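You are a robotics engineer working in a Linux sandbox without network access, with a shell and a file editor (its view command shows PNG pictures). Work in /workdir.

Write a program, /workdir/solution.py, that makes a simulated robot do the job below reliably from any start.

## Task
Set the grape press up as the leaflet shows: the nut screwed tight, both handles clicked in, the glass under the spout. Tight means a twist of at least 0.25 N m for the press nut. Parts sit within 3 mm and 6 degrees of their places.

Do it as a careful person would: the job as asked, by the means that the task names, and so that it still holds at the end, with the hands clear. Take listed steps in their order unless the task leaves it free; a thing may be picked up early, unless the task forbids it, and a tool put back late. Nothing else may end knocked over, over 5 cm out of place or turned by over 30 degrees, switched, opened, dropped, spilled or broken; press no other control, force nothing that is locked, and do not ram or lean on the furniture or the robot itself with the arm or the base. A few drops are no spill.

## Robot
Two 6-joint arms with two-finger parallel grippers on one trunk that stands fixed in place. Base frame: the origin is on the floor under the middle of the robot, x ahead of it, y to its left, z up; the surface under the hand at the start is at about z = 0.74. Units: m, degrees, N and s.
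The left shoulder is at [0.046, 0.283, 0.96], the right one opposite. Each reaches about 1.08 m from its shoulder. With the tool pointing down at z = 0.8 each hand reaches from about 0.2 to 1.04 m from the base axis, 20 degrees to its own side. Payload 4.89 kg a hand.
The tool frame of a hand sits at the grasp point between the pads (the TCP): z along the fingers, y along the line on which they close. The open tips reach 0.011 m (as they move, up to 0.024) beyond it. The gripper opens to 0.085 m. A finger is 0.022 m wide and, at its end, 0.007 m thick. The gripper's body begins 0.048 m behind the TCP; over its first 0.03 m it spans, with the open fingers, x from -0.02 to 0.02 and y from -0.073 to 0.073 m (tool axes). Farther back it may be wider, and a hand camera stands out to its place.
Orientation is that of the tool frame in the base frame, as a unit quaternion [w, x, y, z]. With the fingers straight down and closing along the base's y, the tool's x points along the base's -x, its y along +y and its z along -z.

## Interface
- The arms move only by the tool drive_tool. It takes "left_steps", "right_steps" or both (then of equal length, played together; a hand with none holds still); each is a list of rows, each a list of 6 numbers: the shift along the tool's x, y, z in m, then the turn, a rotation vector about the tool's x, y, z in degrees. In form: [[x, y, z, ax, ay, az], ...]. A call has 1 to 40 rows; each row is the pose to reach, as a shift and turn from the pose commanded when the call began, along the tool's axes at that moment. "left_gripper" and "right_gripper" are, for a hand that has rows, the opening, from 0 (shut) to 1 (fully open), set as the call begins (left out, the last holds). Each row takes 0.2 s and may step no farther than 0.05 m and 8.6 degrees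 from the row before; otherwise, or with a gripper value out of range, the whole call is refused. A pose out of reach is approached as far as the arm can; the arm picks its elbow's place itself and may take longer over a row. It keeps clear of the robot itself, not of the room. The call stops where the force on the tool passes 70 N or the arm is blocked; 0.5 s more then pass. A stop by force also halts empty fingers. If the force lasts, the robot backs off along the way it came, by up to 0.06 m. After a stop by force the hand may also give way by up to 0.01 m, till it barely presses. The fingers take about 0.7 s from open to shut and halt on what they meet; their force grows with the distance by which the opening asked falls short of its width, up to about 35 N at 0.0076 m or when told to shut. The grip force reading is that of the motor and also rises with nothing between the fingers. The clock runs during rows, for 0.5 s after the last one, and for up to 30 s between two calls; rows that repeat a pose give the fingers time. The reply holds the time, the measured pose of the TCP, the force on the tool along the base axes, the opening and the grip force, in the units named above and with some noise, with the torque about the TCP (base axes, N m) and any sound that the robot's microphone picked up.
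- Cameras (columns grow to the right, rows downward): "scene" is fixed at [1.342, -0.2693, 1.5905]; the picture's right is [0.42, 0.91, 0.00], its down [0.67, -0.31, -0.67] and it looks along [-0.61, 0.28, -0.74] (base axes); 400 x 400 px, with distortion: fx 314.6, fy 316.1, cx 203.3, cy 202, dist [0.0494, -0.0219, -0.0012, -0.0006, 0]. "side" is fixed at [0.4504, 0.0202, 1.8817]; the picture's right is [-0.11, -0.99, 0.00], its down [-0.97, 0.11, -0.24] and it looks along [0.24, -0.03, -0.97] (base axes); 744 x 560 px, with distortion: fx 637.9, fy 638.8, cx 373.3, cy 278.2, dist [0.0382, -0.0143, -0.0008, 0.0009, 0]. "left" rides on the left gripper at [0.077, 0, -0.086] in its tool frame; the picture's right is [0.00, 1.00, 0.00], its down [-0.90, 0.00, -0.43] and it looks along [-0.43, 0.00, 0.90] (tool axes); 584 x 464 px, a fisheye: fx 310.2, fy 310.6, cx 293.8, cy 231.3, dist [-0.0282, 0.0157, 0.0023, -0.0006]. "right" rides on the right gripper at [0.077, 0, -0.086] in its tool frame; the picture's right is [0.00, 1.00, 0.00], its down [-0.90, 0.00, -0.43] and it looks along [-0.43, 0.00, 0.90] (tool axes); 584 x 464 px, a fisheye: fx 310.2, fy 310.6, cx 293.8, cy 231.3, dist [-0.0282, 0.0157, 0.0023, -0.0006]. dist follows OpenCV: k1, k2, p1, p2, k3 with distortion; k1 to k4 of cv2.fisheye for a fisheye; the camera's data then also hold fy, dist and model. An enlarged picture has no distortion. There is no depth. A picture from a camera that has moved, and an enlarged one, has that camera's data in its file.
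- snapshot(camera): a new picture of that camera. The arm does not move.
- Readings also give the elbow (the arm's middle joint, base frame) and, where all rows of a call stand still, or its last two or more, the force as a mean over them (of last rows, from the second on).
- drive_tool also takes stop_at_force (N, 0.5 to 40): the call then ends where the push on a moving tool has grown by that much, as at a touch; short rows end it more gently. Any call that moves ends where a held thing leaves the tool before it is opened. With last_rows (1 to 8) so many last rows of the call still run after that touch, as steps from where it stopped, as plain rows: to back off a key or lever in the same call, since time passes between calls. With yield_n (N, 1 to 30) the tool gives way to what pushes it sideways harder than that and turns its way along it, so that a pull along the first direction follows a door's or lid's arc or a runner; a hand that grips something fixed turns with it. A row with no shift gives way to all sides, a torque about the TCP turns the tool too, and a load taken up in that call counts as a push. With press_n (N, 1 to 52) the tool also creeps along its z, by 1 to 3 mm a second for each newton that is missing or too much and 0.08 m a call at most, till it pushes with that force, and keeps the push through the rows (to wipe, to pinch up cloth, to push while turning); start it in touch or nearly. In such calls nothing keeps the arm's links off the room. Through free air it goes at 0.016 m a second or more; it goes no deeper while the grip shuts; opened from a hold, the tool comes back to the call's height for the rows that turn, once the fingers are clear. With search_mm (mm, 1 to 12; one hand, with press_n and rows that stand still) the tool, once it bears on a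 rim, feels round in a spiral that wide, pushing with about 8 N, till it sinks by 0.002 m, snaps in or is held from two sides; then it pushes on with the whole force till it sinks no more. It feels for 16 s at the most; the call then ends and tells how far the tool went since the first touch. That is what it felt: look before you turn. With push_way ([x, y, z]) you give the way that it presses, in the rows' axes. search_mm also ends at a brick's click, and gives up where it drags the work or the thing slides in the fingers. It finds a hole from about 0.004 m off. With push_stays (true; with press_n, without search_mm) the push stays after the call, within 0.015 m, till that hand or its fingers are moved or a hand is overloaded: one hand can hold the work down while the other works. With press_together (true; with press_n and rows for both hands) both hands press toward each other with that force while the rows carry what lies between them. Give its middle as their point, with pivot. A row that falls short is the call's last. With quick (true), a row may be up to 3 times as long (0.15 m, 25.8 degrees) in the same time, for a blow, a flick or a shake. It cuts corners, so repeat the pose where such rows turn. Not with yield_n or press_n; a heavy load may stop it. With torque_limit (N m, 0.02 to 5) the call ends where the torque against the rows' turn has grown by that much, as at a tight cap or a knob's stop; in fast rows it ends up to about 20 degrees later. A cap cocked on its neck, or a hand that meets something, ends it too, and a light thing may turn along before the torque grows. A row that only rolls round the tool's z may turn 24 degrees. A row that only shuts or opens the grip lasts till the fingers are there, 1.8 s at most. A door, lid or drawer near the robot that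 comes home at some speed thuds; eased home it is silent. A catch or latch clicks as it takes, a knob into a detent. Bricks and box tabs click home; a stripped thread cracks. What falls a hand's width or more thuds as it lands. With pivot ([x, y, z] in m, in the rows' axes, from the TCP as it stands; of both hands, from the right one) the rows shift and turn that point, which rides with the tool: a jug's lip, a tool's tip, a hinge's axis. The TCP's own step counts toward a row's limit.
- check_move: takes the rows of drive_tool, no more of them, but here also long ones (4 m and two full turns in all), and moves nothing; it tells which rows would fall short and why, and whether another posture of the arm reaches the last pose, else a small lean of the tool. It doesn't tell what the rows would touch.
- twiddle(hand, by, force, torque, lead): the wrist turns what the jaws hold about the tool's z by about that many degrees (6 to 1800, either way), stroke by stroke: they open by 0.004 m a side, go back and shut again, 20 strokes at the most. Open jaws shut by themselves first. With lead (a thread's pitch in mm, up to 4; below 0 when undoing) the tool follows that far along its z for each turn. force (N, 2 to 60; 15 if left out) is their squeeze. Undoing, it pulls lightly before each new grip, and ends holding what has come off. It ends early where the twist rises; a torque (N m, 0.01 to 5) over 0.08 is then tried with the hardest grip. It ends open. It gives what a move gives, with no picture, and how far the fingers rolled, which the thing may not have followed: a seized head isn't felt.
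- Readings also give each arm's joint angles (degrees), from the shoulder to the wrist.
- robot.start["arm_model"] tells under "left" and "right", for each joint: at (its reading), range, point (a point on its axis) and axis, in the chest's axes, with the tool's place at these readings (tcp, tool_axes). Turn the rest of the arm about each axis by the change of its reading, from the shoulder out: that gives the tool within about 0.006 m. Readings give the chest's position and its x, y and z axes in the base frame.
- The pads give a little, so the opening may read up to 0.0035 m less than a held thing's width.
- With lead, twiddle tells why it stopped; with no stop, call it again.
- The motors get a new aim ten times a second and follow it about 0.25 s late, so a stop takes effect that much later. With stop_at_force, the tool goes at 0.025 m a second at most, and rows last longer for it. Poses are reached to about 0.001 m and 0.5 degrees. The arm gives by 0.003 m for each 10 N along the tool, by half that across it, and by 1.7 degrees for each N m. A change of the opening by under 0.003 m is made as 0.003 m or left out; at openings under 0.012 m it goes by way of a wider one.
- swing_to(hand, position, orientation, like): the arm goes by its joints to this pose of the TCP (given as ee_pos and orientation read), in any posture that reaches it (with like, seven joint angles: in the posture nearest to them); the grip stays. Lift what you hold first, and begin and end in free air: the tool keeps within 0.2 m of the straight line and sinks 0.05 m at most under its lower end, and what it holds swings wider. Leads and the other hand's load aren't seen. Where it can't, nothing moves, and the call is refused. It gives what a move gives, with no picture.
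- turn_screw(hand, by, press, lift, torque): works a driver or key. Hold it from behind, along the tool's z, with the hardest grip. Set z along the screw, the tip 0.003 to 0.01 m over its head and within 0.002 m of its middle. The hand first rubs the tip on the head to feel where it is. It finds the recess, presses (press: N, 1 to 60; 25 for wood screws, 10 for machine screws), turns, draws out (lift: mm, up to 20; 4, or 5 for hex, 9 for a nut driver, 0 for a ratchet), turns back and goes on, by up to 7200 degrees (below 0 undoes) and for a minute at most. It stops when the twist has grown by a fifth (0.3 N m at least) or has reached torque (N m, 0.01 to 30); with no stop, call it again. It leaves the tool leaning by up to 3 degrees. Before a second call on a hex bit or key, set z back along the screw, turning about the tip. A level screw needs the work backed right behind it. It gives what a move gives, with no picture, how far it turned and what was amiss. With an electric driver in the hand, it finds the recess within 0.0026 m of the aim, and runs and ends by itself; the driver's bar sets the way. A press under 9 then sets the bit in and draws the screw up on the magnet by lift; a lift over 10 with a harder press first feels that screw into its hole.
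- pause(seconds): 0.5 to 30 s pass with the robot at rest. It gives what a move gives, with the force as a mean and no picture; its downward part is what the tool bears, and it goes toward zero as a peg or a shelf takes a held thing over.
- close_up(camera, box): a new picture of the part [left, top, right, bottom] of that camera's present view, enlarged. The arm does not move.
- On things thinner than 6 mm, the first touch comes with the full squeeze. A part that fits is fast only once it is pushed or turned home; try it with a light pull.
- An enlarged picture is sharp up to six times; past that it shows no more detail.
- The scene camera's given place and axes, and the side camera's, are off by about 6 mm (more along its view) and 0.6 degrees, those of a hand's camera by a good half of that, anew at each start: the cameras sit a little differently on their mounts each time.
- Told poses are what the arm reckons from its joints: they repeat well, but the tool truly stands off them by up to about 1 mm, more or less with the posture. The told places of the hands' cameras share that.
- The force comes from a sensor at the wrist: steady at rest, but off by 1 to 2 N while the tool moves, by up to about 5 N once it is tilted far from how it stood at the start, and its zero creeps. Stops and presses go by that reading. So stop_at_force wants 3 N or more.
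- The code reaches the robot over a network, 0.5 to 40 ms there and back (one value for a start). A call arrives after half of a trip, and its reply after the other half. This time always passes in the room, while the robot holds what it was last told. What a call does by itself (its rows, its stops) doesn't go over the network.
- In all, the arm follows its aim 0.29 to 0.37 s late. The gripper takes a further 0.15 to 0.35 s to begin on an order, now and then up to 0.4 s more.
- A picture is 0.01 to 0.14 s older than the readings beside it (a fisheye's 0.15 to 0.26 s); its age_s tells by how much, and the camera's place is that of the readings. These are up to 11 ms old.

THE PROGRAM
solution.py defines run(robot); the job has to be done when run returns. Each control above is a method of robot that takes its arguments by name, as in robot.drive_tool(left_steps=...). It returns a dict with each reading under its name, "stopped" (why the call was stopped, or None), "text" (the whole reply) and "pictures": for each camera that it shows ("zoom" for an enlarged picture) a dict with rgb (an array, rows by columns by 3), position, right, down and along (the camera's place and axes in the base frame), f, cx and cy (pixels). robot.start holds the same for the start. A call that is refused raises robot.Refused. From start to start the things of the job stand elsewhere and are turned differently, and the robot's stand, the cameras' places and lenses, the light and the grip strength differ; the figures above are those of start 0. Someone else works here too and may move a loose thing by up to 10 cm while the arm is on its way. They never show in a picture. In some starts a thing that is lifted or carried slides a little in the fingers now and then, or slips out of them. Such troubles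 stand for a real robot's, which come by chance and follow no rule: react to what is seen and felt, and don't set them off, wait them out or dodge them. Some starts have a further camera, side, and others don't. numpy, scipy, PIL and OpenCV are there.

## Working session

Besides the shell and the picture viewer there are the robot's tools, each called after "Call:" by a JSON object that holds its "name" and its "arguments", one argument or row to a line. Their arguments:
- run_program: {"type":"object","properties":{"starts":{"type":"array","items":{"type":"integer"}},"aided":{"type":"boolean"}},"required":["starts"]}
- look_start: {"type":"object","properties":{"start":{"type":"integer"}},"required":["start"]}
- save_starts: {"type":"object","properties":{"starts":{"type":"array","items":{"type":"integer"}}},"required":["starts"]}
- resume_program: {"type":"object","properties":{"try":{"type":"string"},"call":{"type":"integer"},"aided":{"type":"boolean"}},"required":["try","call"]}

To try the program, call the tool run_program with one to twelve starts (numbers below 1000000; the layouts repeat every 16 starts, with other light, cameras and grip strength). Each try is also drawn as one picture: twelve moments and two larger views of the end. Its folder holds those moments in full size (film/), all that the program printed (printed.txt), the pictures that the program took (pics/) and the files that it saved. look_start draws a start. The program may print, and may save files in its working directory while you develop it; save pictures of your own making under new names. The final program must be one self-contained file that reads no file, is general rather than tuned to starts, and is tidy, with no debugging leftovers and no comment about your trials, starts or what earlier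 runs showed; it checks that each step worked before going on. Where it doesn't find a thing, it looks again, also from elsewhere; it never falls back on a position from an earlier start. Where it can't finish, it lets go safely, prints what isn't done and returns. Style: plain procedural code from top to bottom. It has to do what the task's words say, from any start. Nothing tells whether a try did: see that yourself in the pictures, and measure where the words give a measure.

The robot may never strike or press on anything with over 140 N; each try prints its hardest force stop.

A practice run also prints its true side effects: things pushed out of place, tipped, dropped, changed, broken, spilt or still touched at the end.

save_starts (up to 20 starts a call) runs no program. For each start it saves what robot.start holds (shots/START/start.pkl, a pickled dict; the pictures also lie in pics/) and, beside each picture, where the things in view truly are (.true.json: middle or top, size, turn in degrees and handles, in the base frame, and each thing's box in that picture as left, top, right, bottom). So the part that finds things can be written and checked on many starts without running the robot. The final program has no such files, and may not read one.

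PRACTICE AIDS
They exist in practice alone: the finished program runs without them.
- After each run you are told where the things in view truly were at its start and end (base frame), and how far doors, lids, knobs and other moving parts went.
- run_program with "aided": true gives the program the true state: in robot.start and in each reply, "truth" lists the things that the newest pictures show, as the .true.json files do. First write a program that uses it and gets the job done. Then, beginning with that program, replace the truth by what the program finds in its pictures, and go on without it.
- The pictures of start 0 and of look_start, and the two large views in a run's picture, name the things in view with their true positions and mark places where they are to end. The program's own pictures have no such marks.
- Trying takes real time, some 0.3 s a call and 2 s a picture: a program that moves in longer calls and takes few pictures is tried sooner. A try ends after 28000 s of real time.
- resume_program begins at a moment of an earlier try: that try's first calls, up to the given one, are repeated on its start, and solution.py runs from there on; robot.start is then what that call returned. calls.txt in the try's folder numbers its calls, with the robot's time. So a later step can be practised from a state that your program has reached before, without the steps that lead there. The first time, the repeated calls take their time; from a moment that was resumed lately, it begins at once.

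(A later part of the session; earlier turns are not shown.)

```bash
cd /workdir && cat src/10_head.py src/30_parts.py src/35_kinds.py src/50_arm.py
```

```text
"""Set up the grape press as its leaflet shows.

Every part is known as a small mesh. Its pose is found by matching the mesh's edges with enlarged
pictures of the hand cameras, which are first calibrated on the press itself. Lengths are in metres,
except in the part drawings, which are in millimetres. A pose is a 4 x 4 matrix.
"""
from collections import Counter
from functools import cache
from itertools import islice, product

import cv2
import numpy as np
from scipy.spatial.transform import Rotation

MM = 0.001
X, Y, UP = np.eye(3)


class Record:
    """A bundle of named values."""

    def __init__(self, **values):
        vars(self).update(values)


def changed(record, **values):
    return Record(**{**vars(record), **values})


# ---------------------------------------------------------------- poses

def turn(vector):
    """The rotation matrix of a rotation vector in degrees."""
    return Rotation.from_rotvec(np.array(vector, float), degrees=True).as_matrix()


def turn_vector(matrix):
    return Rotation.from_matrix(matrix).as_rotvec(degrees=True)


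def frame(place=(0, 0, 0), axes=None):
    pose = np.eye(4)
    pose[:3, 3] = place
    if axes is not None:
        pose[:3, :3] = axes
    return pose


def shift(x=0.0, y=0.0, z=0.0):
    return frame((x, y, z))


def spin(x=0.0, y=0.0, z=0.0):
    return frame(axes=turn((x, y, z)))


def inverse(pose):
    return frame(-pose[:3, :3].T @ pose[:3, 3], pose[:3, :3].T)


def apply(pose, points):
    return np.asarray(points) @ pose[:3, :3].T + pose[:3, 3]


def unit(vector):
    return vector / np.maximum(np.linalg.norm(vector, axis=-1, keepdims=True), 1e-12)


def angle_between(a, b):
    return float(np.degrees(np.arccos(np.clip(unit(a) @ unit(b), -1, 1))))


def heading(vector):
    return float(np.degrees(np.arctan2(vector[1], vector[0])))


def swing(a, b):
    """The smallest rotation that takes direction a to direction b."""
    return turn(unit(np.cross(a, b)) * angle_between(a, b))


def nudged(pose, step):
    """The pose shifted by step[:3] and turned about its own origin by step[3:] (radians)."""
    return frame(pose[:3, 3] + step[:3], turn(np.degrees(step[3:])) @ pose[:3, :3])


def difference(pose, start):
    """The step that nudges start into pose."""
    return np.r_[pose[:3, 3] - start[:3, 3], np.radians(turn_vector(pose[:3, :3] @ start[:3, :3].T))]


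# ---------------------------------------------------------------- drawings

TABLE_HEIGHT = 0.74
BOARD_HEIGHT = 0.012
ALONG_Y = frame(axes=[[1, 0, 0], [0, 0, -1], [0, 1, 0]])
ALONG_X = frame(axes=[[0, 0, 1], [1, 0, 0], [0, 1, 0]])
BOTH = (1, -1)

BASE = cuboid(-100, 170, -95, 95, 0, 14)
TRAY = lathe([(0, 75.5), (86.9, 75.5), (86.9, 92), (82.8, 92), (82.8, 78.3), (0, 78.3)], sides=48)
SPOUT = prism([(-17.8, 74.6), (17.8, 74.6), (17.8, 92), (15.1, 92), (15.1, 78.3), (-15.1, 78.3), (-15.1, 92),
               (-17.8, 92)], 86, 111.7, ALONG_X)
POSTS = [cuboid(x, x + 3.8, 10.7 * side, 17.8 * side, 78, 96) for x in (86.6, 94.6) for side in BOTH]
RIBS = [cuboid(48 * side, 58 * side, -2.9, 2.9, 120, 145.8) for side in BOTH]
SPINDLE = lathe([(0, 120), (5.95, 120), (5.95, 221), (4.3, 225.7), (0, 225.7)], sides=16)
GRAPES = tube(0, 59, 78, 120)
BASKET = tube(58, 66, 78, 146, sides=48)
STAVES = [cuboid(58.1, 65.7, -6.4, 6.4, 78, 145.8, spin(z=15 * k)) for k in range(24)]
HOOPS = [tube(65.9, 66.5, low, low + 11.5, sides=48) for low in (88.3, 124.4)]

TABLE = mesh(cuboid(-2000, 2000, -2000, 2000, -200, 0))
PRESS = mesh(BASE, TRAY, SPOUT, SPINDLE, GRAPES, BASKET, *RIBS, *POSTS, tube(0, 80, 14, 76))
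FINE_PRESS = mesh(TRAY, SPOUT, SPINDLE, GRAPES, *RIBS, *POSTS, *STAVES, *HOOPS)
BOARD = mesh(cuboid(-145, 145, -130, 130, 0, 12))
SLANT = shift(z=3 * MM) @ spin(y=28)
LEAFLET = changed(mesh(cuboid(0, 4, -210, 210, 0, 300, SLANT)), bulks=mesh(cuboid(-6, 70, -215, 215, 0, 305, SLANT)).bulks)
LEAFLET_TOP = mesh(cuboid(0, 4, -210, 210, 38, 300, SLANT))
PRESS_TOP = mesh(TRAY, BASKET)
STAND = mesh(tube(4.7, 13, 0, 16))
HOLDER = mesh(*[cuboid(2.2 * side, 10.2 * side, -18, 18, 0, 12) for side in BOTH])

GRATE = mesh(cuboid(-1.3, 1.3, -13.9, 13.9, 0.1, 20), cuboid(-1.9, 1.9, -8.4, 8.4, 20, 37.9))
HALF_BOARD = mesh(prism([(56.2 * np.cos(a), 56.2 * np.sin(a)) for a in np.linspace(0.076, np.pi - 0.076, 17)]
                        + [(-9, 4.3), (-4.9, 8.2), (4.9, 8.2), (9, 4.3)], 0, 12),
                  cuboid(-39.4, 39.4, 18.3, 35.2, 12, 27.9))
NOTCHED_END = [(16.35, -8.85), (16.35, -3.05), (37.15, -3.05), (37.15, -8.85), (47.85, -8.85), (47.85, 8.85)]
BLOCK = mesh(prism(NOTCHED_END + [(-x, z) for x, z in NOTCHED_END[::-1]], -8.85, 8.85, ALONG_Y))
PLATE = mesh(tube(7, 40, 0, 6, sides=32), tube(7, 16, 6, 20))
NUT = mesh(lathe([(6.6, 2.2), (8, 0), (15.1, 0), (15.1, 24), (6.6, 24)]),
           *[cuboid(14.5 * side, 40 * side, -4.9, 4.9, 7, 19) for side in BOTH],
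           *[lathe([(4.5, 4), (9.5, 4), (9.5, 22), (6, 22), (4.5, 19.2)], 48 * side) for side in BOTH])
HANDLE = mesh(lathe([(0, -28), (2.8, -28), (4, -25.3), (4, -14), (8, -14), (8, -10), (6.6, -5.7), (9.5, 4), (9.5, 20),
                     (5, 26), (0, 26)]))
GLASS = mesh(lathe([(0, 0), (23, 0), (27, 52), (25, 52), (21, 5), (0, 5)], sides=32), clear=True)


def tip_reach(opening):
    """How far the finger tips stand beyond the TCP at this opening."""
    return np.sqrt(0.0575 ** 2 - (opening / 2 - 0.0057) ** 2) - 0.033


@cache
def gripper(opening):
    """The hand with its camera in the tool's frame, for an opening in whole millimetres."""
    gap, tip = opening / 2, tip_reach(opening * MM) / MM
    fingers = []
    for side in (np.eye(4), spin(z=180)):
        fingers += [cuboid(-11, 11, gap, gap + 7.5, tip - 37.5, tip, side),
                    cuboid(-8, 8, gap + 7, gap + 13, tip - 40, tip - 6, side),
                    cuboid(-14, 14, gap + 2, gap + 32, tip - 52, tip - 38, side),
                    strut((gap + 25, tip - 46), (58, -78), 28, 20, side),
                    strut((gap + 7.5, tip - 42), (13, -80), 39, 12, side)]
    hand = mesh(*fingers, cuboid(-19.5, 19.5, -42, 42, -100, -48), tube(0, 38, -200, -98, sides=12),
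                cuboid(-55, -30, -18, 18, -122, -82), cuboid(64, 101, -17, 17, -116, -78), cuboid(30, 80, -8, 8, -128, -100))
    hand.screens = mesh(*fingers).triangles
    return hand
# ---------------------------------------------------------------- kinds of things

def make_grips(point, closing, approach, width, bites, pitches, slides=(0,), cost=0):
    """Ways to hold a part round a point (mm). The fingers' foremost corners go a bite beyond that point,
    are pitched about the closing direction, and may slide along the part."""
    grips = []
    along = np.cross(closing, approach)
    for bite, pitch, slide, side in product(bites, pitches, slides, BOTH):
        way, slope = turn(closing * pitch) @ approach, np.radians(max(abs(pitch), 0.01))
        chord = (min(bite / np.tan(slope), 22 / np.cos(slope) - bite * np.tan(slope)) - bite * np.tan(slope)) / 2
        tips = (point + (slide + np.sign(pitch) * (11 * np.cos(slope) - chord)) * along
                + (bite - 11 * np.sin(slope)) * approach)
        axes = np.array([np.cross(side * closing, way), side * closing, way]).T
        grips.append(Record(pose=frame(tips * MM - way * tip_reach(width * MM), axes), width=width * MM,
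                            cost=cost + abs(pitch) / 25 + abs(slide) / 16 + (max(bites) - bite) / 8))
    return grips


def rolled_over(height, x=0, y=0):
    """A turn about a level axis at this height (mm)."""
    return shift(z=height * MM) @ spin(x, y) @ shift(z=-height * MM)


def make_kind(name, model, count=1, rests=((0, 0, 0, 360),), leans=(), twins=(), least=0.5, ways=1, grips=()):
    """A sort of thing. A rest is a way of lying: turns about x and y, and the range of headings to try.
    Twins are turns after which it looks much the same; in so many ways about its z it is the same.
    It counts as seen where at least that share of its edges is borne out."""
    return Record(name=name, model=model, count=count, rests=rests, leans=leans, twins=twins, least=least, grips=grips,
                  alike=[spin(z=360 * k / ways) for k in range(ways)])


ROUND = (0, 0, 0, 1)
OBLONG = (0, 0, 0, 180)
LYING = (0, 90, 0, 360)
PRESS_KIND = make_kind("press", PRESS, least=0.3)
LEAFLET_KIND = make_kind("leaflet", LEAFLET, 1, [(0, 0, -30, 30)], least=0.2)
BOARD_KIND = make_kind("parts board", BOARD, 2, [OBLONG], least=0.25)
STAND_KIND = make_kind("stand", STAND, 2, [ROUND])
HOLDER_KIND = make_kind("grate's holder", HOLDER, 1, [OBLONG], least=0.45)
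GRATE_KIND = make_kind(
    "grate", GRATE, 1, [LYING], (10,), least=0.42, ways=2,
    grips=make_grips((0, 0, 31), Y, -UP, 18, (7,), (0, 10, 20, 30))
    + make_grips((2, 0, 30), Y, -X, 18, (2.8,), (0, -30, -45), cost=2)
    + make_grips((1.3, 0, 8), Y, -X, 28, (1.6,), (0, 30, 45), cost=3))
HALF_KIND = make_kind(
    "half round board", HALF_BOARD, 2, [(0, 0, 0, 360), (0, 180, 0, 360)], (10, 20), [rolled_over(6, y=180)],
    grips=make_grips((0, 26.75, 22), Y, -UP, 18, (4, 7), (0, 15, -15, 25, -25, 35, -35), (0, 10, -10, 20, -20))
    + make_grips((0, 30.3, 4), Y, UP, 52, (6,), (0, 25, -25, 45, -45), cost=2))
BLOCK_KIND = make_kind(
    "notched block", BLOCK, 4, [OBLONG], (10,), [spin(x=90 * k) for k in (1, 2, 3)], least=0.45, ways=2,
    grips=make_grips((0, 0, 4), Y, -UP, 18, (4, 9), (0, 15, 25, 35, 45), (0, -10, -20, -30))
    + make_grips((0, 0, 9), Y, -UP, 18, (4.5, 12), (0, 25, -25), (0, -40), cost=2)
    + make_grips((0, 9, 0), UP, -Y, 18, (4.5, 12), (0, 30, -30), (0, 41, -41), cost=2)
    + make_grips((0, 0, -9), Y, UP, 18, (4.5, 12), (0, 30, -30), (0, 41), cost=2))
PLATE_KIND = make_kind(
    "thrust plate", PLATE, 1, [ROUND, (180, 0, 0, 1)], (9, 17), [rolled_over(3, x=180)], least=0.45, ways=18,
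    grips=make_grips((0, 0, 14), Y, -UP, 32, (5,), (0, 15, 30))
    + make_grips((0, 0, 3), Y, UP, 80, (6,), (0, 25, 45), cost=2))
NUT_KIND = make_kind(
    "nut", NUT, 1, [OBLONG, (90, 0, 0, 360)], (12, 25), [rolled_over(13, x=180)], ways=2,
    grips=make_grips((0, 0, 14), Y, -UP, 30.4, (8,), (0, 12, 24))
    + make_grips((0, 0, 18), Y, -UP, 30.4, (4,), (0, 24), cost=1)
    + make_grips((0, 0, 5), Y, UP, 30.4, (4,), (0, 24, 40), cost=2)
    + make_grips((48, 0, 12), Y, UP, 19, (6,), (0, 30, -30), cost=3)
    + make_grips((48, 0, 14), Y, -UP, 19, (6,), (0, 30, -30), cost=4)
    + [grip for side in BOTH for grip in make_grips((48, 0, 13), UP, side * Y, 18, (6,), (0, 30, -30), cost=3)])
HANDLE_KIND = make_kind(
    "handle", HANDLE, 2, [LYING], (18,), [spin(x=180)], least=0.42, ways=24,
    grips=make_grips((0, 0, 12), Y, -X, 19, (6.5,), (-30, -45, -60), cost=-1)
    + make_grips((0, 0, 12), Y, -UP, 19, (8,), (0, 20))
    + make_grips((0, 0, 12), Y, -X, 19, (6.5,), (0, 20), cost=2)
    + make_grips((0, 0, -1), UP, -X, 54, (6,), (0,), cost=3)
    + make_grips((0, 0, -12), Y, -X, 16, (5,), (0, 30), (0, -7), cost=4))
GLASS_KIND = make_kind(
    "glass", GLASS, 1, [ROUND, (0, 86, 0, 360)], (12, 25), [rolled_over(26, x=180)], least=0.38, ways=18,
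    grips=make_grips((0, 0, 44), Y, -UP, 53, (14,), (0, 15, 30, 45))
    + make_grips((0, 0, 38), Y, -X, 52, (8,), (0, -30, -45), cost=2)
    + make_grips((0, 0, 8), Y, UP, 48, (10,), (0, 25, 45), cost=2))
PART_KINDS = (GRATE_KIND, HALF_KIND, BLOCK_KIND, PLATE_KIND, NUT_KIND, HANDLE_KIND, GLASS_KIND)
SEARCH_ORDER = (HALF_KIND, PLATE_KIND, NUT_KIND, STAND_KIND, HOLDER_KIND, BLOCK_KIND, HANDLE_KIND, GLASS_KIND, GRATE_KIND)
# ---------------------------------------------------------------- the arms

FULLY_OPEN = 0.085
LINK_RADIUS = 0.065


def make_arm(job, name):
    """An arm with its lengths, taken from the robot's own model of it."""
    start = job.robot.start
    model, picture = start["arm_model"][name], start["pictures"][name]
    chest = frame(start["chest position"], np.array(start["chest axes"]).T)
    base, shoulder, _, elbow, housing, knuckle, flange = apply(chest, model["point"])
    across, tcp = chest[:3, :3] @ model["axis"][1], apply(chest, model["tcp"])
    way = unit(tcp - flange)
    wrist = tcp + way * ((knuckle - tcp) @ way)
    return Record(job=job, name=name, side=np.sign(base[1]), base=base, offset=(wrist - base) @ across,
                  upper=np.linalg.norm(np.cross(elbow - shoulder, across)),
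                  fore=np.linalg.norm(np.cross(housing - elbow, across)),
                  link=np.linalg.norm(wrist - knuckle), length=np.linalg.norm(tcp - wrist),
                  lens=(picture["f"], np.array([picture["cx"], picture["cy"]]), np.array(picture["rgb"].shape[1::-1])),
                  mount=inverse(tool_pose(start, name)) @ camera_pose(picture), correction=np.eye(4),
                  aim=tool_pose(start, name), opening=FULLY_OPEN, held=None, grip=None, grasp=None)


def tool_pose(reply, name):
    w, x, y, z = reply[name + "_orientation"]
    return frame(reply[name + "_ee_pos"], Rotation.from_quat([x, y, z, w]).as_matrix())


def reading(arm, what):
    return np.array(arm.job.reply[f"{arm.name}_{what}"])


def other_arm(arm):
    return next(other for other in arm.job.arms if other is not arm)


def wrist_frame(arm, place, way):
    """The wrist's place, the directions along and across the arm, and that of the wrist's middle link."""
    wrist = place - arm.length * way
    out = wrist - arm.base
    azimuth = np.arctan2(out[1], out[0]) - np.arcsin(np.clip(arm.offset / np.hypot(out[0], out[1]), -1, 1))
    ahead, across = np.array([np.cos(azimuth), np.sin(azimuth), 0]), np.array([-np.sin(azimuth), np.cos(azimuth), 0])
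    return wrist, ahead, across, unit(np.cross(way, across))


def rolled(arm, place, way, roll):
    """The tool's pose for a place, a direction of the fingers and an angle of the last joint."""
    back = -turn(way * roll) @ wrist_frame(arm, place, way)[3]
    return frame(place, np.array([back, np.cross(way, back), way]).T)


def posture(arm, pose):
    """The last joint's angle, points along the links, and how easy the pose is (below 0: out of reach)."""
    way = pose[:3, 2]
    wrist, ahead, across, link = wrist_frame(arm, pose[:3, 3], way)
    knuckle = wrist - arm.link * link
    housing = knuckle - arm.offset * across
    span = np.linalg.norm(housing - arm.base)
    line = (housing - arm.base) / span
    part = min((span ** 2 + arm.upper ** 2 - arm.fore ** 2) / (2 * span), arm.upper)
    elbow = arm.base + part * line + np.sqrt(arm.upper ** 2 - part ** 2) * np.cross(line, across)
    roll = float(np.degrees(np.arctan2(pose[:3, 1] @ link, -pose[:3, 0] @ link)))
    ease = min((arm.upper + arm.fore - 0.012 - span) / 0.06, (170 - abs(roll)) / 20,
               (65 - abs(angle_between(way, across) - 90)) / 25, (wrist[0] - 0.27) / 0.06, (span - 0.2) / 0.06, 1)
    chain = np.array([elbow, housing, knuckle, wrist, wrist + 0.06 * way])
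    return Record(roll=roll, ease=ease, links=np.linspace(chain[:-1], chain[1:], 6).reshape(-1, 3))


def hand_at(opening):
    return gripper(round(min(opening, FULLY_OPEN) / MM))


def hand_of(arm):
    return Record(model=hand_at(arm.opening), pose=arm.aim)


def obstacles(arm, *ignored):
    """All that is known to stand about, with the other hand."""
    known = [thing for thing in arm.job.things if thing.pose is not None and thing not in (arm.held, *ignored)]
    return known + [hand_of(other_arm(arm))]


def link_room(stance, other):
    return np.linalg.norm(stance.links[:, None] - other.links, axis=2).min() - 2 * LINK_RADIUS


def stance_room(stance, pose, skin, things, limit):
    """The free room between the things and an arm with these points on its tool, up to limit."""
    limit = min(limit, clearance(stance.links, things, limit + LINK_RADIUS) - LINK_RADIUS)
    return clearance(apply(pose, skin), things, limit) if limit > 0 else limit


def room(arm, pose, skin, things, limit):
    """The free room round the arm, also toward the other one; below 0 if it can't stand so."""
    stance, other = posture(arm, pose), other_arm(arm)
    if stance.ease < 0:
        return -1.0
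    return stance_room(stance, pose, skin, things, min(limit, link_room(stance, posture(other, other.aim))))


def carried_skin(arm, opening):
    """Points on the hand and on what it holds, in the tool's frame. An empty hand is to open so wide."""
    if arm.held:
        return np.concatenate([hand_at(arm.opening).skin[::3], apply(arm.grasp, arm.held.model.skin[::2])])
    return hand_at(opening).skin[::3]


def straight(start, end, step=0.04, angle=7.5):
    """Poses along the straight way from start to end."""
    change = difference(end, start)
    count = int(max(np.linalg.norm(change[:3]) / step, np.degrees(np.linalg.norm(change[3:])) / angle)) + 1
    return [nudged(start, change * (k + 1) / count) for k in range(count)]


def sweep(arm, start, end):
    """Poses along a straight line on which the last joint turns evenly, and so stays within its range."""
    first, last = posture(arm, start).roll, posture(arm, end).roll
    lean = turn_vector(swing(start[:3, 2], end[:3, 2]))
    count = 1
    while True:
        poses = [rolled(arm, start[:3, 3] + (end - start)[:3, 3] * share, turn(lean * share) @ start[:3, 2],
                        first + (last - first) * share) for share in np.linspace(0, 1, count + 1)]
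        steps = np.array([difference(b, a) for a, b in zip(poses, poses[1:])])
        excess = max(np.linalg.norm(steps[:, :3], axis=1).max() / 0.04, np.linalg.norm(steps[:, 3:], axis=1).max() / 0.135)
        if excess <= 1 or count > 150:
            return poses[1:]
        count = int(count * excess) + 1


def route(arm, goal, opening=FULLY_OPEN):
    """The lowest way to goal that stays in reach and clear of everything, or None."""
    things, skin = obstacles(arm), carried_skin(arm, opening)
    ends = (arm.aim, goal)
    rooms = [room(arm, end, skin, things, 0.03) for end in ends]
    if rooms[1] < 0:
        return None

    def free(pose, care):
        need = care * min(0.025, *(0.7 * near - MM + 0.2 * np.linalg.norm((pose - end)[:2, 3])
                                   for near, end in zip(np.maximum(rooms, 0), ends)))
        return room(arm, pose, skin, things, need + MM) >= need

    def above(end, height, pull, plumb):
        place = end[:3, 3] + pull * unit((arm.base - end[:3, 3]) * (1, 1, 0))
        place[2] = max(place[2], height)
        return rolled(arm, place, -UP if plumb else end[:3, 2], posture(arm, end).roll)

    for care, plumb, pull in product((1, 0.4), (False, True), (0, 0.05, 0.11, 0.18)):
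        for height in TABLE_HEIGHT + np.array([0, 0.13, 0.19, 0.25, 0.3, 0.35, 0.41]):
            stops = [arm.aim, above(arm.aim, height, pull, plumb), above(goal, height, pull, plumb), goal]
            legs = [sweep(arm, a, b) for a, b in zip(stops, stops[1:]) if not np.allclose(a, b, atol=1e-4)]
            poses = [pose for leg in legs for pose in leg + leg[-1:]] or [goal]
            if all(free(pose, care) for pose in poses[::-4]) and all(free(pose, care) for pose in poses):
                return poses
    return None


def drive(arm, poses, opening=None, **options):
    """Lead the tool through the poses, in as many calls as they need; returns why it stopped, or None."""
    job = arm.job
    if opening is not None:
        options[arm.name + "_gripper"] = float(np.clip(opening / FULLY_OPEN, 0, 1))
    while poses:
        rows = []
        for pose in poses[:40]:
            step = inverse(arm.aim) @ pose
            row = np.r_[step[:3, 3], turn_vector(step[:3, :3])]
            if np.linalg.norm(row[3:]) > 170:
                break
            rows.append(row.round(6).tolist())
        job.reply = job.robot.drive_tool(**{arm.name + "_steps": rows}, **options)
        last, poses = poses[len(rows) - 1], poses[len(rows):]
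        measured, stopped = tool_pose(job.reply, arm.name), job.reply["stopped"]
        error = difference(measured, last)
        astray = np.linalg.norm(error[:3]) > 2 * MM or np.linalg.norm(error[3:]) > 0.02
        arm.aim = measured if stopped or astray or "press_n" in options else nudged(last, 0.25 * error)
        arm.opening = float(np.clip(reading(arm, "grip_width"), 0, FULLY_OPEN))
        if arm.held:
            part, arm.held.pose = arm.held, measured @ arm.grasp
            if arm.opening < 0.5 * arm.grip.width or "left the tool" in (stopped or ""):
                arm.held = None
                lose(part)
                raise RuntimeError(f"the {part.kind.name} has slipped out of the fingers")
        if stopped:
            return stopped
        if astray and poses:
            poses = straight(arm.aim, poses[0]) + poses[1:]
    return None


def glide(arm, poses, opening=None):
    """Move through free air and come to rest."""
    end = poses[-1]
    for _ in range(3):
        stopped = drive(arm, poses + [end] * 2, opening)
        if stopped:
            raise RuntimeError(f"the {arm.name} arm was stopped: {stopped}")
        if np.linalg.norm((arm.aim - end)[:3, 3]) < 1.5 * MM:
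            return
        poses = straight(arm.aim, end, 0.01)
    raise RuntimeError(f"the {arm.name} arm doesn't get there")


def feel(arm, goal, force, step=0.002):
    """Move straight toward goal until something is touched; returns whether it was."""
    return drive(arm, straight(arm.aim, goal, step, 3) + [goal] * 2, stop_at_force=force) is not None


def travel(arm, goal, opening=FULLY_OPEN):
    """Go to goal by a free way, if there is one; returns whether there was."""
    poses = route(arm, goal, opening)
    if poses:
        glide(arm, poses, None if arm.held else opening)
    return bool(poses)


def go_to(arm, goal, opening=FULLY_OPEN):
    """Go to goal, if need be by way of the arm's resting place."""
    if not (travel(arm, goal, opening) or park(arm) and travel(arm, goal, opening)):
        raise RuntimeError(f"there is no free way for the {arm.name} arm")


def park(arm):
    """Take the arm to its resting place; returns whether it is there."""
    goal = rolled(arm, np.array([0.45, 0.52 * arm.side, TABLE_HEIGHT + 0.33]), -UP, 0)
    return np.linalg.norm((goal - arm.aim)[:3, 3]) < 0.01 or travel(arm, goal)


# ---------------------------------------------------------------- the hand cameras

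def look(arm, centre=None, radius=None):
    """A view enlarged on the ball round centre; without one, on all that the fingers leave free."""
    focal, middle, size = arm.lens
    pixel, half = np.array([middle[0], 0.32 * size[1]]), 0.32 * size[1]
    if centre is not None:
        local = apply(inverse(arm.aim @ arm.mount @ arm.correction), centre)
        pixel = middle + focal * np.radians(angle_between(local, UP)) * unit(local[:2])
        half = np.clip(focal * np.arctan(radius / np.linalg.norm(local)), 50, 170)
    pixel = np.clip(pixel, half, size - 1 - half)
    box = [int(round(edge)) for edge in np.r_[pixel - half, pixel + half]]
    view = make_view(arm.job.robot.close_up(camera=arm.name, box=box)["pictures"]["zoom"])
    view.tool = frame(reading(arm, "ee_pos"), view.camera[:3, :3] @ arm.mount[:3, :3].T)
    view.camera = view.tool @ arm.mount @ arm.correction
    view.screens = apply(view.tool, hand_at(arm.opening).screens)
    return view


def vantage(arm, target, distance, azimuth, slant):
    """The tool's pose from which its camera sees target along azimuth, slant degrees from the vertical."""
    axes = turn((0, 0, azimuth)) @ turn((0, 180 + 12 - slant, 0))
    sight = axes @ turn((0, -12, 0)) @ UP
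    return frame(target - distance * sight - axes @ arm.mount[:3, 3], axes)
```

```bash
cd /workdir && cat src/60_find.py
```

```text
# ---------------------------------------------------------------- looking at things

def covers_of(job, thing):
    """The triangles of all that may hide some of this thing."""
    near = [other for other in job.things if other is not thing and other.pose is not None
            and other.model not in (TABLE, BOARD) and not other.model.clear
            and np.linalg.norm(centre_of(other) - centre_of(thing)) < other.model.radius + thing.model.radius + 0.12]
    near += [hand_of(arm) for arm in job.arms if arm.held is thing]
    return np.concatenate([np.zeros((0, 3, 3))] + [apply(other.pose, other.model.triangles) for other in near])


def screened(job, views, thing):
    covers = covers_of(job, thing)
    return [changed(view, screens=np.concatenate([view.screens, covers])) for view in views]


def vantages(arm, thing, distance, slants, count):
    """Free poses with a good sight of the thing that differ as much as they can, the nearest first."""
    things, skin, covers = obstacles(arm), carried_skin(arm, FULLY_OPEN), covers_of(arm.job, thing)
    marks = apply(thing.pose, thing.model.skin[::len(thing.model.skin) // 40])
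    poses = [vantage(arm, centre_of(thing), distance, azimuth, slant) for azimuth in range(-180, 180, 30) for slant in slants]
    poses = [pose for pose in poses if posture(arm, pose).ease > 0.3 and room(arm, pose, skin, things, 0.03) > 0.025]
    if not poses:
        return []
    sight = np.array([1 - hidden((pose @ arm.mount)[:3, 3], marks, covers).mean() for pose in poses])
    rolls = np.array([posture(arm, pose).roll for pose in poses])
    apart = np.array([[angle_between((a @ arm.mount)[:3, 2], (b @ arm.mount)[:3, 2]) for b in poses] for a in poses])
    apart = np.minimum(apart, 55) - np.abs(rolls) / 30
    here = posture(arm, arm.aim).roll
    chosen = [int(np.argmax(sight - np.abs(rolls - here) / 900))]
    while len(chosen) < min(count, len(poses)):
        chosen.append(int(np.argmax(apart[chosen].min(0) * sight)))
    return [poses[k] for k in sorted(chosen, key=lambda k: rolls[k], reverse=bool(here > rolls[chosen].mean()))]


def gather(arm, poses, *focus):
    """Views from those of the poses to which there is a free way."""
    return [look(arm, *focus) for pose in poses if travel(arm, pose)]


def close_views(arm, thing, slants, count, radius):
    """Views from several sides of the ball with this radius round a thing."""
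    for distance in (0.2, 0.26, 0.33):
        poses = vantages(arm, thing, distance, slants, count)
        if len(poses) == count:
            break
    return gather(arm, poses, centre_of(thing), radius)


def overview(arm, targets, distance):
    """Wide views of these places from high above."""
    poses = []
    for target in targets:
        choice = [vantage(arm, np.array(target), distance, 0, slant) for slant in range(12, 50, 5)]
        poses += [pose for pose in choice if posture(arm, pose).ease > 0.2][:1]
    return gather(arm, poses)


def refit(job, views, thing, twins=()):
    """Correct a thing's pose by close views; returns whether they show it."""
    views = screened(job, views, thing)
    found = best_fit(views, thing.kind, thing.pose, 0.005, twins)
    borne = sorted(support([view], thing.model, found.pose) for view in views)
    print("refit", thing.kind.name, show(found.pose), round(found.support, 2), np.round(borne, 2))
    if len(views) < 2 or found.support < 0.9 * thing.kind.least or borne[-2] < 0.6 * thing.kind.least:
        return False
    thing.pose = found.pose
    return True


def call_arm(job, place):
    """The arm on whose side of the press this place lies; the other one is sent out of its way."""
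    arm = job.arms[0 if place[1] > job.press.pose[1, 3] else 1]
    park(other_arm(arm))
    return arm


# ---------------------------------------------------------------- the press

def on_press(job, part):
    return inverse(job.press.pose) @ part.pose


def set_press(job, pose):
    """Note where the press is, and with it all that is mounted on it."""
    for part in job.parts:
        if part.seat:
            part.pose = pose @ on_press(job, part)
    job.press.pose = pose


def refit_press(job, views, reach, mounted=()):
    """Correct the press's pose by views of it and of these mounted parts; returns whether all views show it."""
    model = joined([Record(model=FINE_PRESS, pose=np.eye(4))]
                   + [Record(model=part.model, pose=on_press(job, part)) for part in mounted if not part.model.clear])
    views = screened(job, views, job.press)
    spread = (reach / MM, reach / MM, 0.7, 0.15, 0.15, reach / MM / 2)
    pose = fit_pose(views, model, job.press.pose, reach, spread, 1200)
    borne = [support([view], model, pose, 1200, 1.6) for view in views]
    print("press", step_text(pose, job.press.pose), np.round(borne, 2))
    if not views or min(borne) < 0.33:
        return False
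    set_press(job, pose)
    return True


def find_press(arm):
    job = arm.job
    for x, y in ((0.66, 0.03), (0.56, 0.12), (0.76, 0.12), (0.66, -0.1)):
        views = overview(arm, [(x, y * arm.side, TABLE_HEIGHT + 0.1)], 0.42)
        volume = edge_volume(views, np.array([0.3, -0.4, TABLE_HEIGHT]), np.array([1.0, 0.4, TABLE_HEIGHT + 0.15]), 0.004)
        found = pick_out(views, volume, PRESS_KIND, [TABLE_HEIGHT], 1, [])
        if found:
            print("found press", show(found[0].pose), round(found[0].support, 2))
            return set_press(job, found[0].pose)
    raise RuntimeError("the press isn't to be seen")


def sight_press(arm):
    """See from several sides where the press stands; if it has moved far, find it anew."""
    job = arm.job
    for _ in range(3):
        views = gather(arm, vantages(arm, job.press, 0.32, (12, 32, 50), 3), centre_of(job.press), 0.125)
        if refit_press(job, views, 0.002) or refit_press(job, views, 0.014):
            return
        find_press(arm)
    raise RuntimeError("the press can't be made out")


def calibrate(arm):
    """Find how the arm's camera truly sits on its mount, from views of the press."""
    job, loose = arm.job, (20, 20, 1, 0.1, 0.1, 5)
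    for _ in range(4):
        find_press(arm)
        poses = vantages(arm, job.press, 0.3, (12, 32, 55), 4) + vantages(arm, job.press, 0.23, (12, 32), 3)[::-1]
        views = gather(arm, poses, centre_of(job.press), 0.125)
        pose = fit_pose(views, PRESS, job.press.pose, 0.014, loose, 500, True)
        pose = fit_pose(views, FINE_PRESS, pose, 0.002, loose, 1200, True)
        borne = [support([view], FINE_PRESS, pose, 1200) for view in views]
        print("calibration", arm.name, np.round(borne, 2))
        if len(views) > 3 and min(borne) > max(0.3, 0.6 * max(borne)):
            arm.correction = inverse(views[0].tool @ arm.mount) @ views[0].camera
            return set_press(job, pose)
    raise RuntimeError(f"the {arm.name} camera can't be calibrated")


# ---------------------------------------------------------------- the things on the table

NEAR_PLACES = ((0.54, 0.2), (0.69, 0.2), (0.84, 0.2), (0.84, 0.36), (0.69, 0.36), (0.54, 0.36))
ALL_PLACES = ((0.44, 0.02), (0.44, 0.17), (0.6, 0.17), (0.76, 0.17), (0.9, 0.02), (0.9, 0.17), (0.9, 0.33), (0.76, 0.33),
              (0.76, 0.47), (0.6, 0.47), (0.6, 0.33), (0.44, 0.33), (0.44, 0.47))


def survey(arm, places):
    """Wide views of places on the arm's side of the table, told by their x and their way out from the press."""
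    middle = arm.job.press.pose[1, 3]
    return overview(arm, [(x, middle + arm.side * y, TABLE_HEIGHT) for x, y in places], 0.39)


def search_box(views):
    """The corners of the space above the table that these views show."""
    corners = np.concatenate([on_level(view, [(0, 0), (0, 1), (1, 0), (1, 1)] * np.array(view.rgb.shape[1::-1]), TABLE_HEIGHT)
                              for view in views])
    return (np.r_[np.maximum(corners.min(0)[:2], (0.3, -0.7)), TABLE_HEIGHT],
            np.r_[np.minimum(corners.max(0)[:2], (1.1, 0.7)), TABLE_HEIGHT + 0.07])


def busy_patterns(job):
    """The triangles of the basket and the print, whose many edges would mislead a search."""
    return [apply(thing.pose, top.triangles) for thing, top in ((job.press, PRESS_TOP), (job.leaflet, LEAFLET_TOP))
            if thing.pose is not None]


def find_leaflet(job, views):
    """Find the leaflet anew; returns whether it was found."""
    volume = edge_volume(views, *search_box(views), 0.003, [apply(job.press.pose, PRESS_TOP.triangles)])
    for found in pick_out(views, volume, LEAFLET_KIND, [TABLE_HEIGHT], 1, [job.press]):
        job.leaflet.pose = found.pose
        print("found leaflet", show(found.pose), round(found.support, 2))
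    return job.leaflet.pose is not None


def find_boards(job, views):
    """Find the two parts boards, which bear the stands and the holder."""
    def trust(board):
        return 1 if any(clearance(fixture.pose[None, :3, 3], [board], 0.01) < 0.008
                        for fixture in job.fixtures if fixture.pose is not None) else 0.5

    volume = edge_volume(views, *search_box(views), 0.003, busy_patterns(job))
    for board, found in zip(job.boards, pick_out(views, volume, BOARD_KIND, [TABLE_HEIGHT], 2, [job.press], trust)):
        board.pose = frame((*found.pose[:2, 3], TABLE_HEIGHT), found.pose[:3, :3])
        print("found board", show(board.pose), round(found.support, 2))


def find_parts(job, views, kinds=SEARCH_ORDER):
    """Find those parts, and their holders, whose places aren't known."""
    def trust(part):
        return 0.85 ** sum(kind is part.kind and np.linalg.norm(centre_of(part) - place) < 0.02 for kind, place in job.doubts)

    if not views:
        return
    volume = edge_volume(views, *search_box(views), 0.002, busy_patterns(job), 0.16)
    small = job.parts + job.fixtures
    for thing in small:
        if thing.pose is not None and thing not in [arm.held for arm in job.arms]:
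            erase(volume, thing)
    for kind in kinds:
        missing = [thing for thing in small if thing.kind is kind and thing.pose is None]
        if missing:
            floors = [TABLE_HEIGHT + BOARD_HEIGHT] + [TABLE_HEIGHT] * bool(kind.grips)
            known = [thing for thing in job.things if thing.pose is not None and thing.model is not TABLE]
            for thing, found in zip(missing, pick_out(views, volume, kind, floors, len(missing), known, trust)):
                thing.pose = found.pose
                erase(volume, thing)
                print("found", kind.name, show(thing.pose), round(found.support, 2))


def search_round(job, place):
    corners = ((-0.06, -0.07), (0.06, -0.07), (0.06, 0.07), (-0.06, 0.07))
    find_parts(job, overview(call_arm(job, place), [(place[0] + x, place[1] + y, TABLE_HEIGHT) for x, y in corners], 0.36))


def search_table(job):
    views = []
    for arm in job.arms:
        park(other_arm(arm))
        views += survey(arm, ALL_PLACES)
    find_parts(job, views)
    if job.grate.pose is None:
        job.grate.pose = job.holder.pose


def lose(part):
    part.last_seen, part.pose, part.seat = centre_of(part), None, None


def locate(job, kind):
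    """A loose part of this kind, the arm that is to take it, and close views of it."""
    searched = False
    for _ in range(8):
        loose = [part for part in job.parts if part.kind is kind and not part.seat]
        known = [part for part in loose if part.pose is not None]
        lost = [part for part in loose if part.pose is None and part.last_seen is not None]
        if lost:
            place, lost[0].last_seen = lost[0].last_seen, None
            search_round(job, place)
        elif known:
            part = min(known, key=lambda part: len(part.tried) + np.linalg.norm(on_press(job, part)[:2, 3]))
            arm = call_arm(job, centre_of(part))
            views = close_views(arm, part, (15, 30, 45), 2, part.model.radius + 0.02)
            if refit(job, views, part, kind.twins):
                return part, arm, views
            job.doubts.append((kind, centre_of(part)))
            lose(part)
        elif searched:
            break
        else:
            search_table(job)
            searched = True
    raise RuntimeError(f"no loose {kind.name} is to be seen")
```

```bash
cd /workdir && cat src/70_hold.py
```

```text
# ---------------------------------------------------------------- planning grips

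TAKING_SPARE = 0.012
LEAVING_SPARE = 0.008
BACK = shift(z=-0.045)
LIFT = 0.05


def raised(pose, height):
    return shift(z=height) @ pose


def merit(arm, poses, opening, things):
    """How well the hand fits at these poses: by its least room, its ease and its roll. None if it doesn't."""
    stances = [posture(arm, pose) for pose in poses]
    ease, free = min(stance.ease for stance in stances), 0.006
    for pose in poses if ease > 0.05 else ():
        free = room(arm, pose, hand_at(opening).skin, things, free)
        if free < 0.0008:
            return None
    return -0.004 / free + 2 * min(ease, 0.6) - abs(stances[0].roll) / 300 if ease > 0.05 else None


def holds(arm, part, pose, grips, spare, offsets=(LIFT * UP,)):
    """The grips with which the hand fits round the part at this pose and at these offsets from it, each with
    its merit and the fingers' opening, for each of the poses that are the same to the part; the best first."""
    things, found = obstacles(arm, part), []
    if len(part.kind.alike) > 2 and angle_between(pose[:3, 2], UP) > 2:
        level = unit(np.cross(UP, pose[:3, 2]))
        pose = frame(pose[:3, 3], np.array([np.cross(level, pose[:3, 2]), level, pose[:3, 2]]).T)
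    for grip, alike in product(grips, part.kind.alike):
        tool = pose @ alike @ grip.pose
        poses = [tool, tool @ shift(z=-0.02), tool @ BACK] + [shift(*offset) @ tool for offset in offsets]
        for opening, fine in ((grip.width + spare, 0), (grip.width + spare / 2, 2)) if tool[2, 2] < -0.2 else ():
            worth = merit(arm, poses, opening, things)
            if worth is not None:
                worth -= fine + grip.cost + 3 * part.tried.count(grip)
                found.append(Record(grip=grip, pose=pose @ alike, opening=opening, merit=worth))
                break
    return sorted(found, key=lambda hold: -hold.merit)


def best_per_grip(found):
    return {hold.grip: hold for hold in found[::-1]}


def plans_between(starts, ends):
    """Pairs of holds with the same grip, the best first."""
    ends = best_per_grip(ends)
    plans = [(start, ends[start.grip]) for start in starts if start.grip in ends]
    return sorted(plans, key=lambda plan: -plan[0].merit - plan[1].merit)


def free_places(arm, part):
    """Poses in which the part could be put down on the freest spots of the arm's parts board."""
    job = arm.job
    boards = [board for board in job.boards if board.pose is not None and (board.pose - job.press.pose)[1, 3] * arm.side > 0]
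    things = [thing for thing in obstacles(arm, part) if thing.model not in (TABLE, BOARD)]
    spots = [apply(board.pose, (x, y, BOARD_HEIGHT)) for board in boards
             for x in np.linspace(-0.085, 0.085, 5) for y in np.linspace(-0.07, 0.07, 5)]
    free = [clearance(spot + np.outer((0.01, 0.05, 0.1), UP), things, 0.13) for spot in spots]
    poses = []
    for k, yaw in product(np.argsort(free)[::-1][:4], range(0, 360, 45)):
        axes = turn((0, 0, yaw)) @ turn((*part.kind.rests[0][:2], 0))
        pose = frame(spots[k] - axes @ part.model.middle * (1, 1, 0) - (part.model.corners @ axes[2]).min() * UP, axes)
        if clearance(apply(pose, part.model.skin), things, 0.011) > 0.01:
            poses.append(pose)
    return poses


def plans_aside(arm, part, starts, ends=None):
    """Plans that put the part on the board; if ends are given, so that it can be taken there for one of them."""
    choices = []
    for pose in free_places(arm, part):
        plans = plans_between(starts, holds(arm, part, pose, best_per_grip(starts), LEAVING_SPARE))
        onward = plans
        if plans and ends:
            onward = plans_between(holds(arm, part, pose, best_per_grip(ends), TAKING_SPARE), ends)
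        if onward:
            choices.append((sum(hold.merit for hold in plans[0] + onward[0]), plans))
        if len(choices) == 6:
            break
    return max(choices, key=lambda choice: choice[0], default=(0, []))[1]


def hands_apart(first, second):
    """Whether two hands, each a tool's pose and an opening, can come and go without touching."""
    hands = [Record(model=hand_at(first[1]), pose=first[0] @ shift(z=-way)) for way in (0, 0.02, 0.045)]
    return all(clearance(apply(second[0] @ shift(z=-way), hand_at(second[1]).skin), hands, 0.004) > 0.003
               for way in (0, 0.02, 0.045))


def meetings(giver, part, given, wanted):
    """Poses of a part in the air at which both arms can hold it, at these poses in its frame; the best first."""
    job, taker = giver.job, other_arm(giver)
    across = unit(given[:3, 2] - wanted[:3, 2])
    normal = unit(np.cross(across, given[:3, 2] + wanted[:3, 2] - 0.2 * (given[:3, 0] + wanted[:3, 0])))
    level = np.array([-giver.side * Y, -UP, giver.side * X]).T @ np.array([across, np.cross(normal, across), normal])
    choices = []
    for x, y, z, yaw, lean in product((0.55, 0.67), (0.28, -0.28), (0.2, 0.27, 0.34), range(-60, 61, 20), (0, 25, 50, -25)):
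        axes = turn((0, 0, yaw)) @ turn((0, -lean, 0)) @ level
        pose = frame((x, job.press.pose[1, 3] + y, TABLE_HEIGHT + z) - axes @ part.model.middle, axes)
        tools = ((giver, pose @ given), (taker, pose @ wanted), (giver, pose @ given @ BACK), (taker, pose @ wanted @ BACK))
        ease = min(posture(arm, tool).ease for arm, tool in tools)
        if ease > 0.2 and all(tool[2, 2] < 0.2 for _, tool in tools):
            choices.append((min(ease, 0.7) - 3 * z - abs(lean) / 250 - max(tool[2, 2] for _, tool in tools) / 2, pose))
    things = obstacles(giver, part)[:-1]
    free = (pose for _, pose in sorted(choices, key=lambda choice: -choice[0])
            if link_room(posture(giver, pose @ given), posture(taker, pose @ wanted)) > 0.03
            and all(stance_room(posture(arm, tool), tool, hand_at(FULLY_OPEN).skin[::3], things, 0.04) > 0.03
                    for arm, tool in ((giver, pose @ given), (taker, pose @ wanted))))
    return list(islice(free, 3))


def plans_across(giver, part, starts, ends):
    """Plans by which the other arm gets the part from the giver's hand, held as one of the ends needs it."""
    plans = []
    pairs = product(best_per_grip(starts).values(), best_per_grip(ends).values(), part.kind.alike)
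    for start, end, alike in sorted(pairs, key=lambda pair: -pair[0].merit - pair[1].merit):
        given, wanted = start.grip.pose, alike @ end.grip.pose
        opening = end.grip.width + TAKING_SPARE
        if angle_between(given[:3, 2], wanted[:3, 2]) > 60 and hands_apart((given, start.opening), (wanted, opening)):
            for pose in meetings(giver, part, given, wanted):
                plans.append((start, end, pose, changed(end, pose=pose @ alike, opening=opening)))
        if len(plans) > 8:
            break
    return plans


# ---------------------------------------------------------------- taking and putting down

def let_go(arm, opening):
    """Open the fingers and draw them back."""
    arm.held = None
    drive(arm, [arm.aim] * 3, opening)
    glide(arm, straight(arm.aim, arm.aim @ BACK, 0.015))


def seize(arm, part, hold, views=()):
    """Look at the part once more from close by, and close the fingers on it."""
    grip, part.pose = hold.grip, hold.pose
    part.tried.append(grip)
    print("hold", round(hold.merit, 2), round(grip.cost, 2), round(hold.opening - grip.width, 3), grip.pose[:3].round(3).tolist())
    go_to(arm, part.pose @ grip.pose @ BACK, hold.opening)
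    last = [look(arm, centre_of(part), part.model.radius + 0.01)]
    spread = (5, 5, 5, 5, 5, 5) if views else (0.7, 0.7, 0.7, 1, 1, 1)
    views = screened(arm.job, [*views, *last, *last], part)
    pose = fit_pose(views, part.model, part.pose, 0.002, spread)
    borne = support(views[-1:], part.model, pose, slack=2.5)
    print("before taking", step_text(pose, part.pose), round(borne, 2))
    if borne < 0.7 * part.kind.least:
        lose(part)
        raise RuntimeError(f"the {part.kind.name} has moved")
    if len(part.kind.alike) > 2:
        pose[:3, :3] = swing(part.pose[:3, 2], pose[:3, 2]) @ part.pose[:3, :3]
    part.pose, goal = pose, pose @ grip.pose
    blocked = feel(arm, goal, 5, 0.004) and np.linalg.norm((arm.aim - goal)[:3, 3]) > 0.003
    short = (inverse(arm.aim) @ goal)[2, 3]
    if not blocked:
        drive(arm, [arm.aim] * 4, 0)
    print("grip", arm.opening, round(short * 1000, 1), reading(arm, "gripper_force"), reading(arm, "wrist_force"))
    if blocked or not -0.004 < arm.opening - grip.width < 0.003:
        let_go(arm, hold.opening)
        raise RuntimeError(f"the fingers didn't get round the {part.kind.name}")
    arm.held, arm.grip, arm.grasp = part, grip, shift(z=short) @ inverse(grip.pose)
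    part.tried.remove(grip)


def take(arm, part, plans, views):
    """Seize the part and lift it, by the first plan to which there is a way; returns that plan."""
    plan = next((plan for plan in plans[:8] if route(arm, plan[0].pose @ plan[0].grip.pose @ BACK, plan[0].opening)), plans[0])
    seize(arm, part, plan[0], views)
    part.source = part.pose
    glide(arm, straight(arm.aim, raised(arm.aim, LIFT), 0.01))
    return plan


def check_hold(arm):
    """See how the held part sits in the fingers, and whether it has slid; returns whether it could be made out."""
    part, start, borne = arm.held, arm.grasp, 0
    view = look(arm, centre_of(part), part.model.radius + 0.01)
    own = [changed(view, camera=arm.mount @ arm.correction, screens=hand_at(arm.opening).screens)]
    text = []
    for span in (0.3, 4, 10):
        grasp = fit_pose(own, part.model, start, max(span, 1.5) * MM, (span, 0.3, span, 0.3, 2 * span, 1))
        better = support(own, part.model, grasp, slack=2.5)
        text += [step_text(grasp, start), round(better, 2)]
        if better > 1.5 * borne:
            arm.grasp, borne = grasp, better
            text.append("SLID" * (span > 1))
        if borne > 0.6:
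            break
    print("in hand", *text)
    part.pose = view.tool @ arm.grasp
    return borne > 0.65 * part.kind.least


def put_down(arm, pose, opening):
    """Put the held part down at this pose."""
    part = arm.held
    go_to(arm, raised(pose, LIFT) @ inverse(arm.grasp))
    check_hold(arm)
    glide(arm, straight(arm.aim, raised(pose, LIFT) @ inverse(arm.grasp), 0.01))
    if not feel(arm, raised(pose, 0.01) @ inverse(arm.grasp), 5, 0.004):
        feel(arm, raised(arm.aim, -0.03), 3, 0.001)
    let_go(arm, opening)
    print("put down", part.kind.name, show(part.pose))


def put_aside(arm):
    """Put the held part on a free spot of the board or, failing that, back where it came from."""
    start = Record(grip=changed(arm.grip, pose=inverse(arm.grasp)), merit=0)
    plans = plans_aside(arm, arm.held, [start])
    put_down(arm, plans[0][1].pose if plans else arm.held.source, arm.grip.width + LEAVING_SPARE)


def hand_over(giver, part, plans, views):
    """Take the part with one arm and pass it to the other; returns the hold that it is to end in."""
    taker, start = other_arm(giver), take(giver, part, plans, views)[0]
    for _, end, pose, hold in [plan for plan in plans if plan[0] is start]:
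        if travel(giver, pose @ inverse(giver.grasp)) and route(taker, hold.pose @ hold.grip.pose @ BACK, hold.opening):
            check_hold(giver)
            seize(taker, part, changed(hold, pose=part.pose @ inverse(pose) @ hold.pose))
            let_go(giver, start.opening)
            park(giver)
            return end
    raise RuntimeError(f"the hands can't meet to turn the {part.kind.name} over")


def fetch(job, seat):
    """Take a part for this seat; if need be, put it down elsewhere first or pass it from hand to hand.
    Returns the arm that has it and the hold that it is to end in."""
    offsets = seat.way @ job.press.pose[:3, :3].T
    for _ in range(3):
        part, near, views = locate(job, seat.kind)
        starts, ends = {}, {}
        for arm in (near, other_arm(near)):
            park(other_arm(arm))
            ends[arm] = holds(arm, part, job.press.pose @ goal_of(job, seat), part.kind.grips, LEAVING_SPARE, offsets)
            starts[arm] = holds(arm, part, part.pose, part.kind.grips, TAKING_SPARE)
            print("holds", arm.name, len(starts[arm]), len(ends[arm]))
            if plans := plans_between(starts[arm], ends[arm]):
                return arm, take(arm, part, plans, views)[1]
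        for arm in starts:
            if plans := ends[arm] and plans_aside(arm, part, starts[arm], ends[arm]):
                park(other_arm(arm))
                end = take(arm, part, plans, views)[1]
                put_down(arm, end.pose, end.opening)
                break
            if plans := plans_across(arm, part, starts[arm], ends[other_arm(arm)]):
                park(other_arm(arm))
                return other_arm(arm), hand_over(arm, part, plans, views)
        else:
            part.tried.append(None)
    raise RuntimeError(f"there is no way to hold the {seat.kind.name}")


# ---------------------------------------------------------------- mounting

PROBES = np.array([(0, 0), (1, 0), (-1, 0), (0, 1), (0, -1), (2, 0), (-2, 0), (1, 1), (-1, -1), (1, -1), (-1, 1)]) * 1.1 * MM


def seat_tool(arm, goal, offset=(0, 0, 0)):
    """The tool's pose with the held part at goal, shifted by offset; both in the press's frame."""
    return arm.job.press.pose @ shift(*offset) @ goal @ inverse(arm.grasp)


def height_over(arm, goal):
    return (on_press(arm.job, arm.held) - goal)[2, 3]


def check_seat(arm, goal):
    """Look at the held part, then at the press round goal; returns whether the press could be made out."""
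    job = arm.job
    if not check_hold(arm):
        raise RuntimeError(f"the {arm.held.kind.name} doesn't sit well in the fingers")
    view = look(arm, apply(job.press.pose, goal[:3, 3] * (0.7, 0.7, 0.8)), 0.1)
    return refit_press(job, [view], 0.003, [part for part in job.parts if part.seat])


def bring(arm, seat, goal):
    """Carry the held part along the seat's way in, looking at both ends of it; returns whether that way was free."""
    go_to(arm, seat_tool(arm, goal, seat.way[0]))
    if not check_seat(arm, goal):
        sight_press(arm)
        go_to(arm, seat_tool(arm, goal, seat.way[0]))
        check_hold(arm)
    if any(feel(arm, seat_tool(arm, goal, offset), 6, 0.006) for offset in seat.way[1:]):
        return False
    check_seat(arm, goal)
    return not feel(arm, seat_tool(arm, goal, seat.way[-1]), 6)


def settle(arm, seat, goal):
    """Lower the held part into its seat; where it lands on a rim, lift it and try a little to the side.
    Returns whether it is in."""
    for number, probe in enumerate(PROBES):
        tool = seat_tool(arm, goal @ shift(*probe), seat.way[-1] * (1, 1, 0))
        if number:
            glide(arm, [raised(arm.aim, 3 * MM), raised(tool, height_over(arm, goal) + 3 * MM)])
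        feel(arm, raised(tool, -seat.slack), 4, 0.001)
        print("touch", round(height_over(arm, goal) * 1000, 1), reading(arm, "wrist_force"))
        if height_over(arm, goal) < seat.slack:
            return True
    return False


def slide_in(arm, goal):
    """Slide the held part, which stands on the press's base, to its goal."""
    glide(arm, [raised(arm.aim, MM)])
    feel(arm, raised(seat_tool(arm, goal), height_over(arm, goal)), 3, 0.001)
    feel(arm, raised(arm.aim, -3 * MM), 3, 0.001)
    print("slid", show(on_press(arm.job, arm.held)), reading(arm, "wrist_force"))


def mount(job, seat):
    """Fetch a part and set it in its seat; returns the arm that did."""
    arm, hold = fetch(job, seat)
    part, goal = arm.held, inverse(job.press.pose) @ hold.pose
    for _ in range(2):
        if bring(arm, seat, goal) and settle(arm, seat, goal):
            if seat.way[-1][0]:
                slide_in(arm, goal)
            let_go(arm, hold.opening)
            part.seat, part.fast, part.proven, part.tried = seat, False, False, []
            return arm
        glide(arm, straight(arm.aim, raised(arm.aim, max(seat.way[-1][2] - height_over(arm, goal), 0.005)), 0.005))
    part.tried.append(hold.grip)
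    raise RuntimeError(f"the {part.kind.name} doesn't go in")
```

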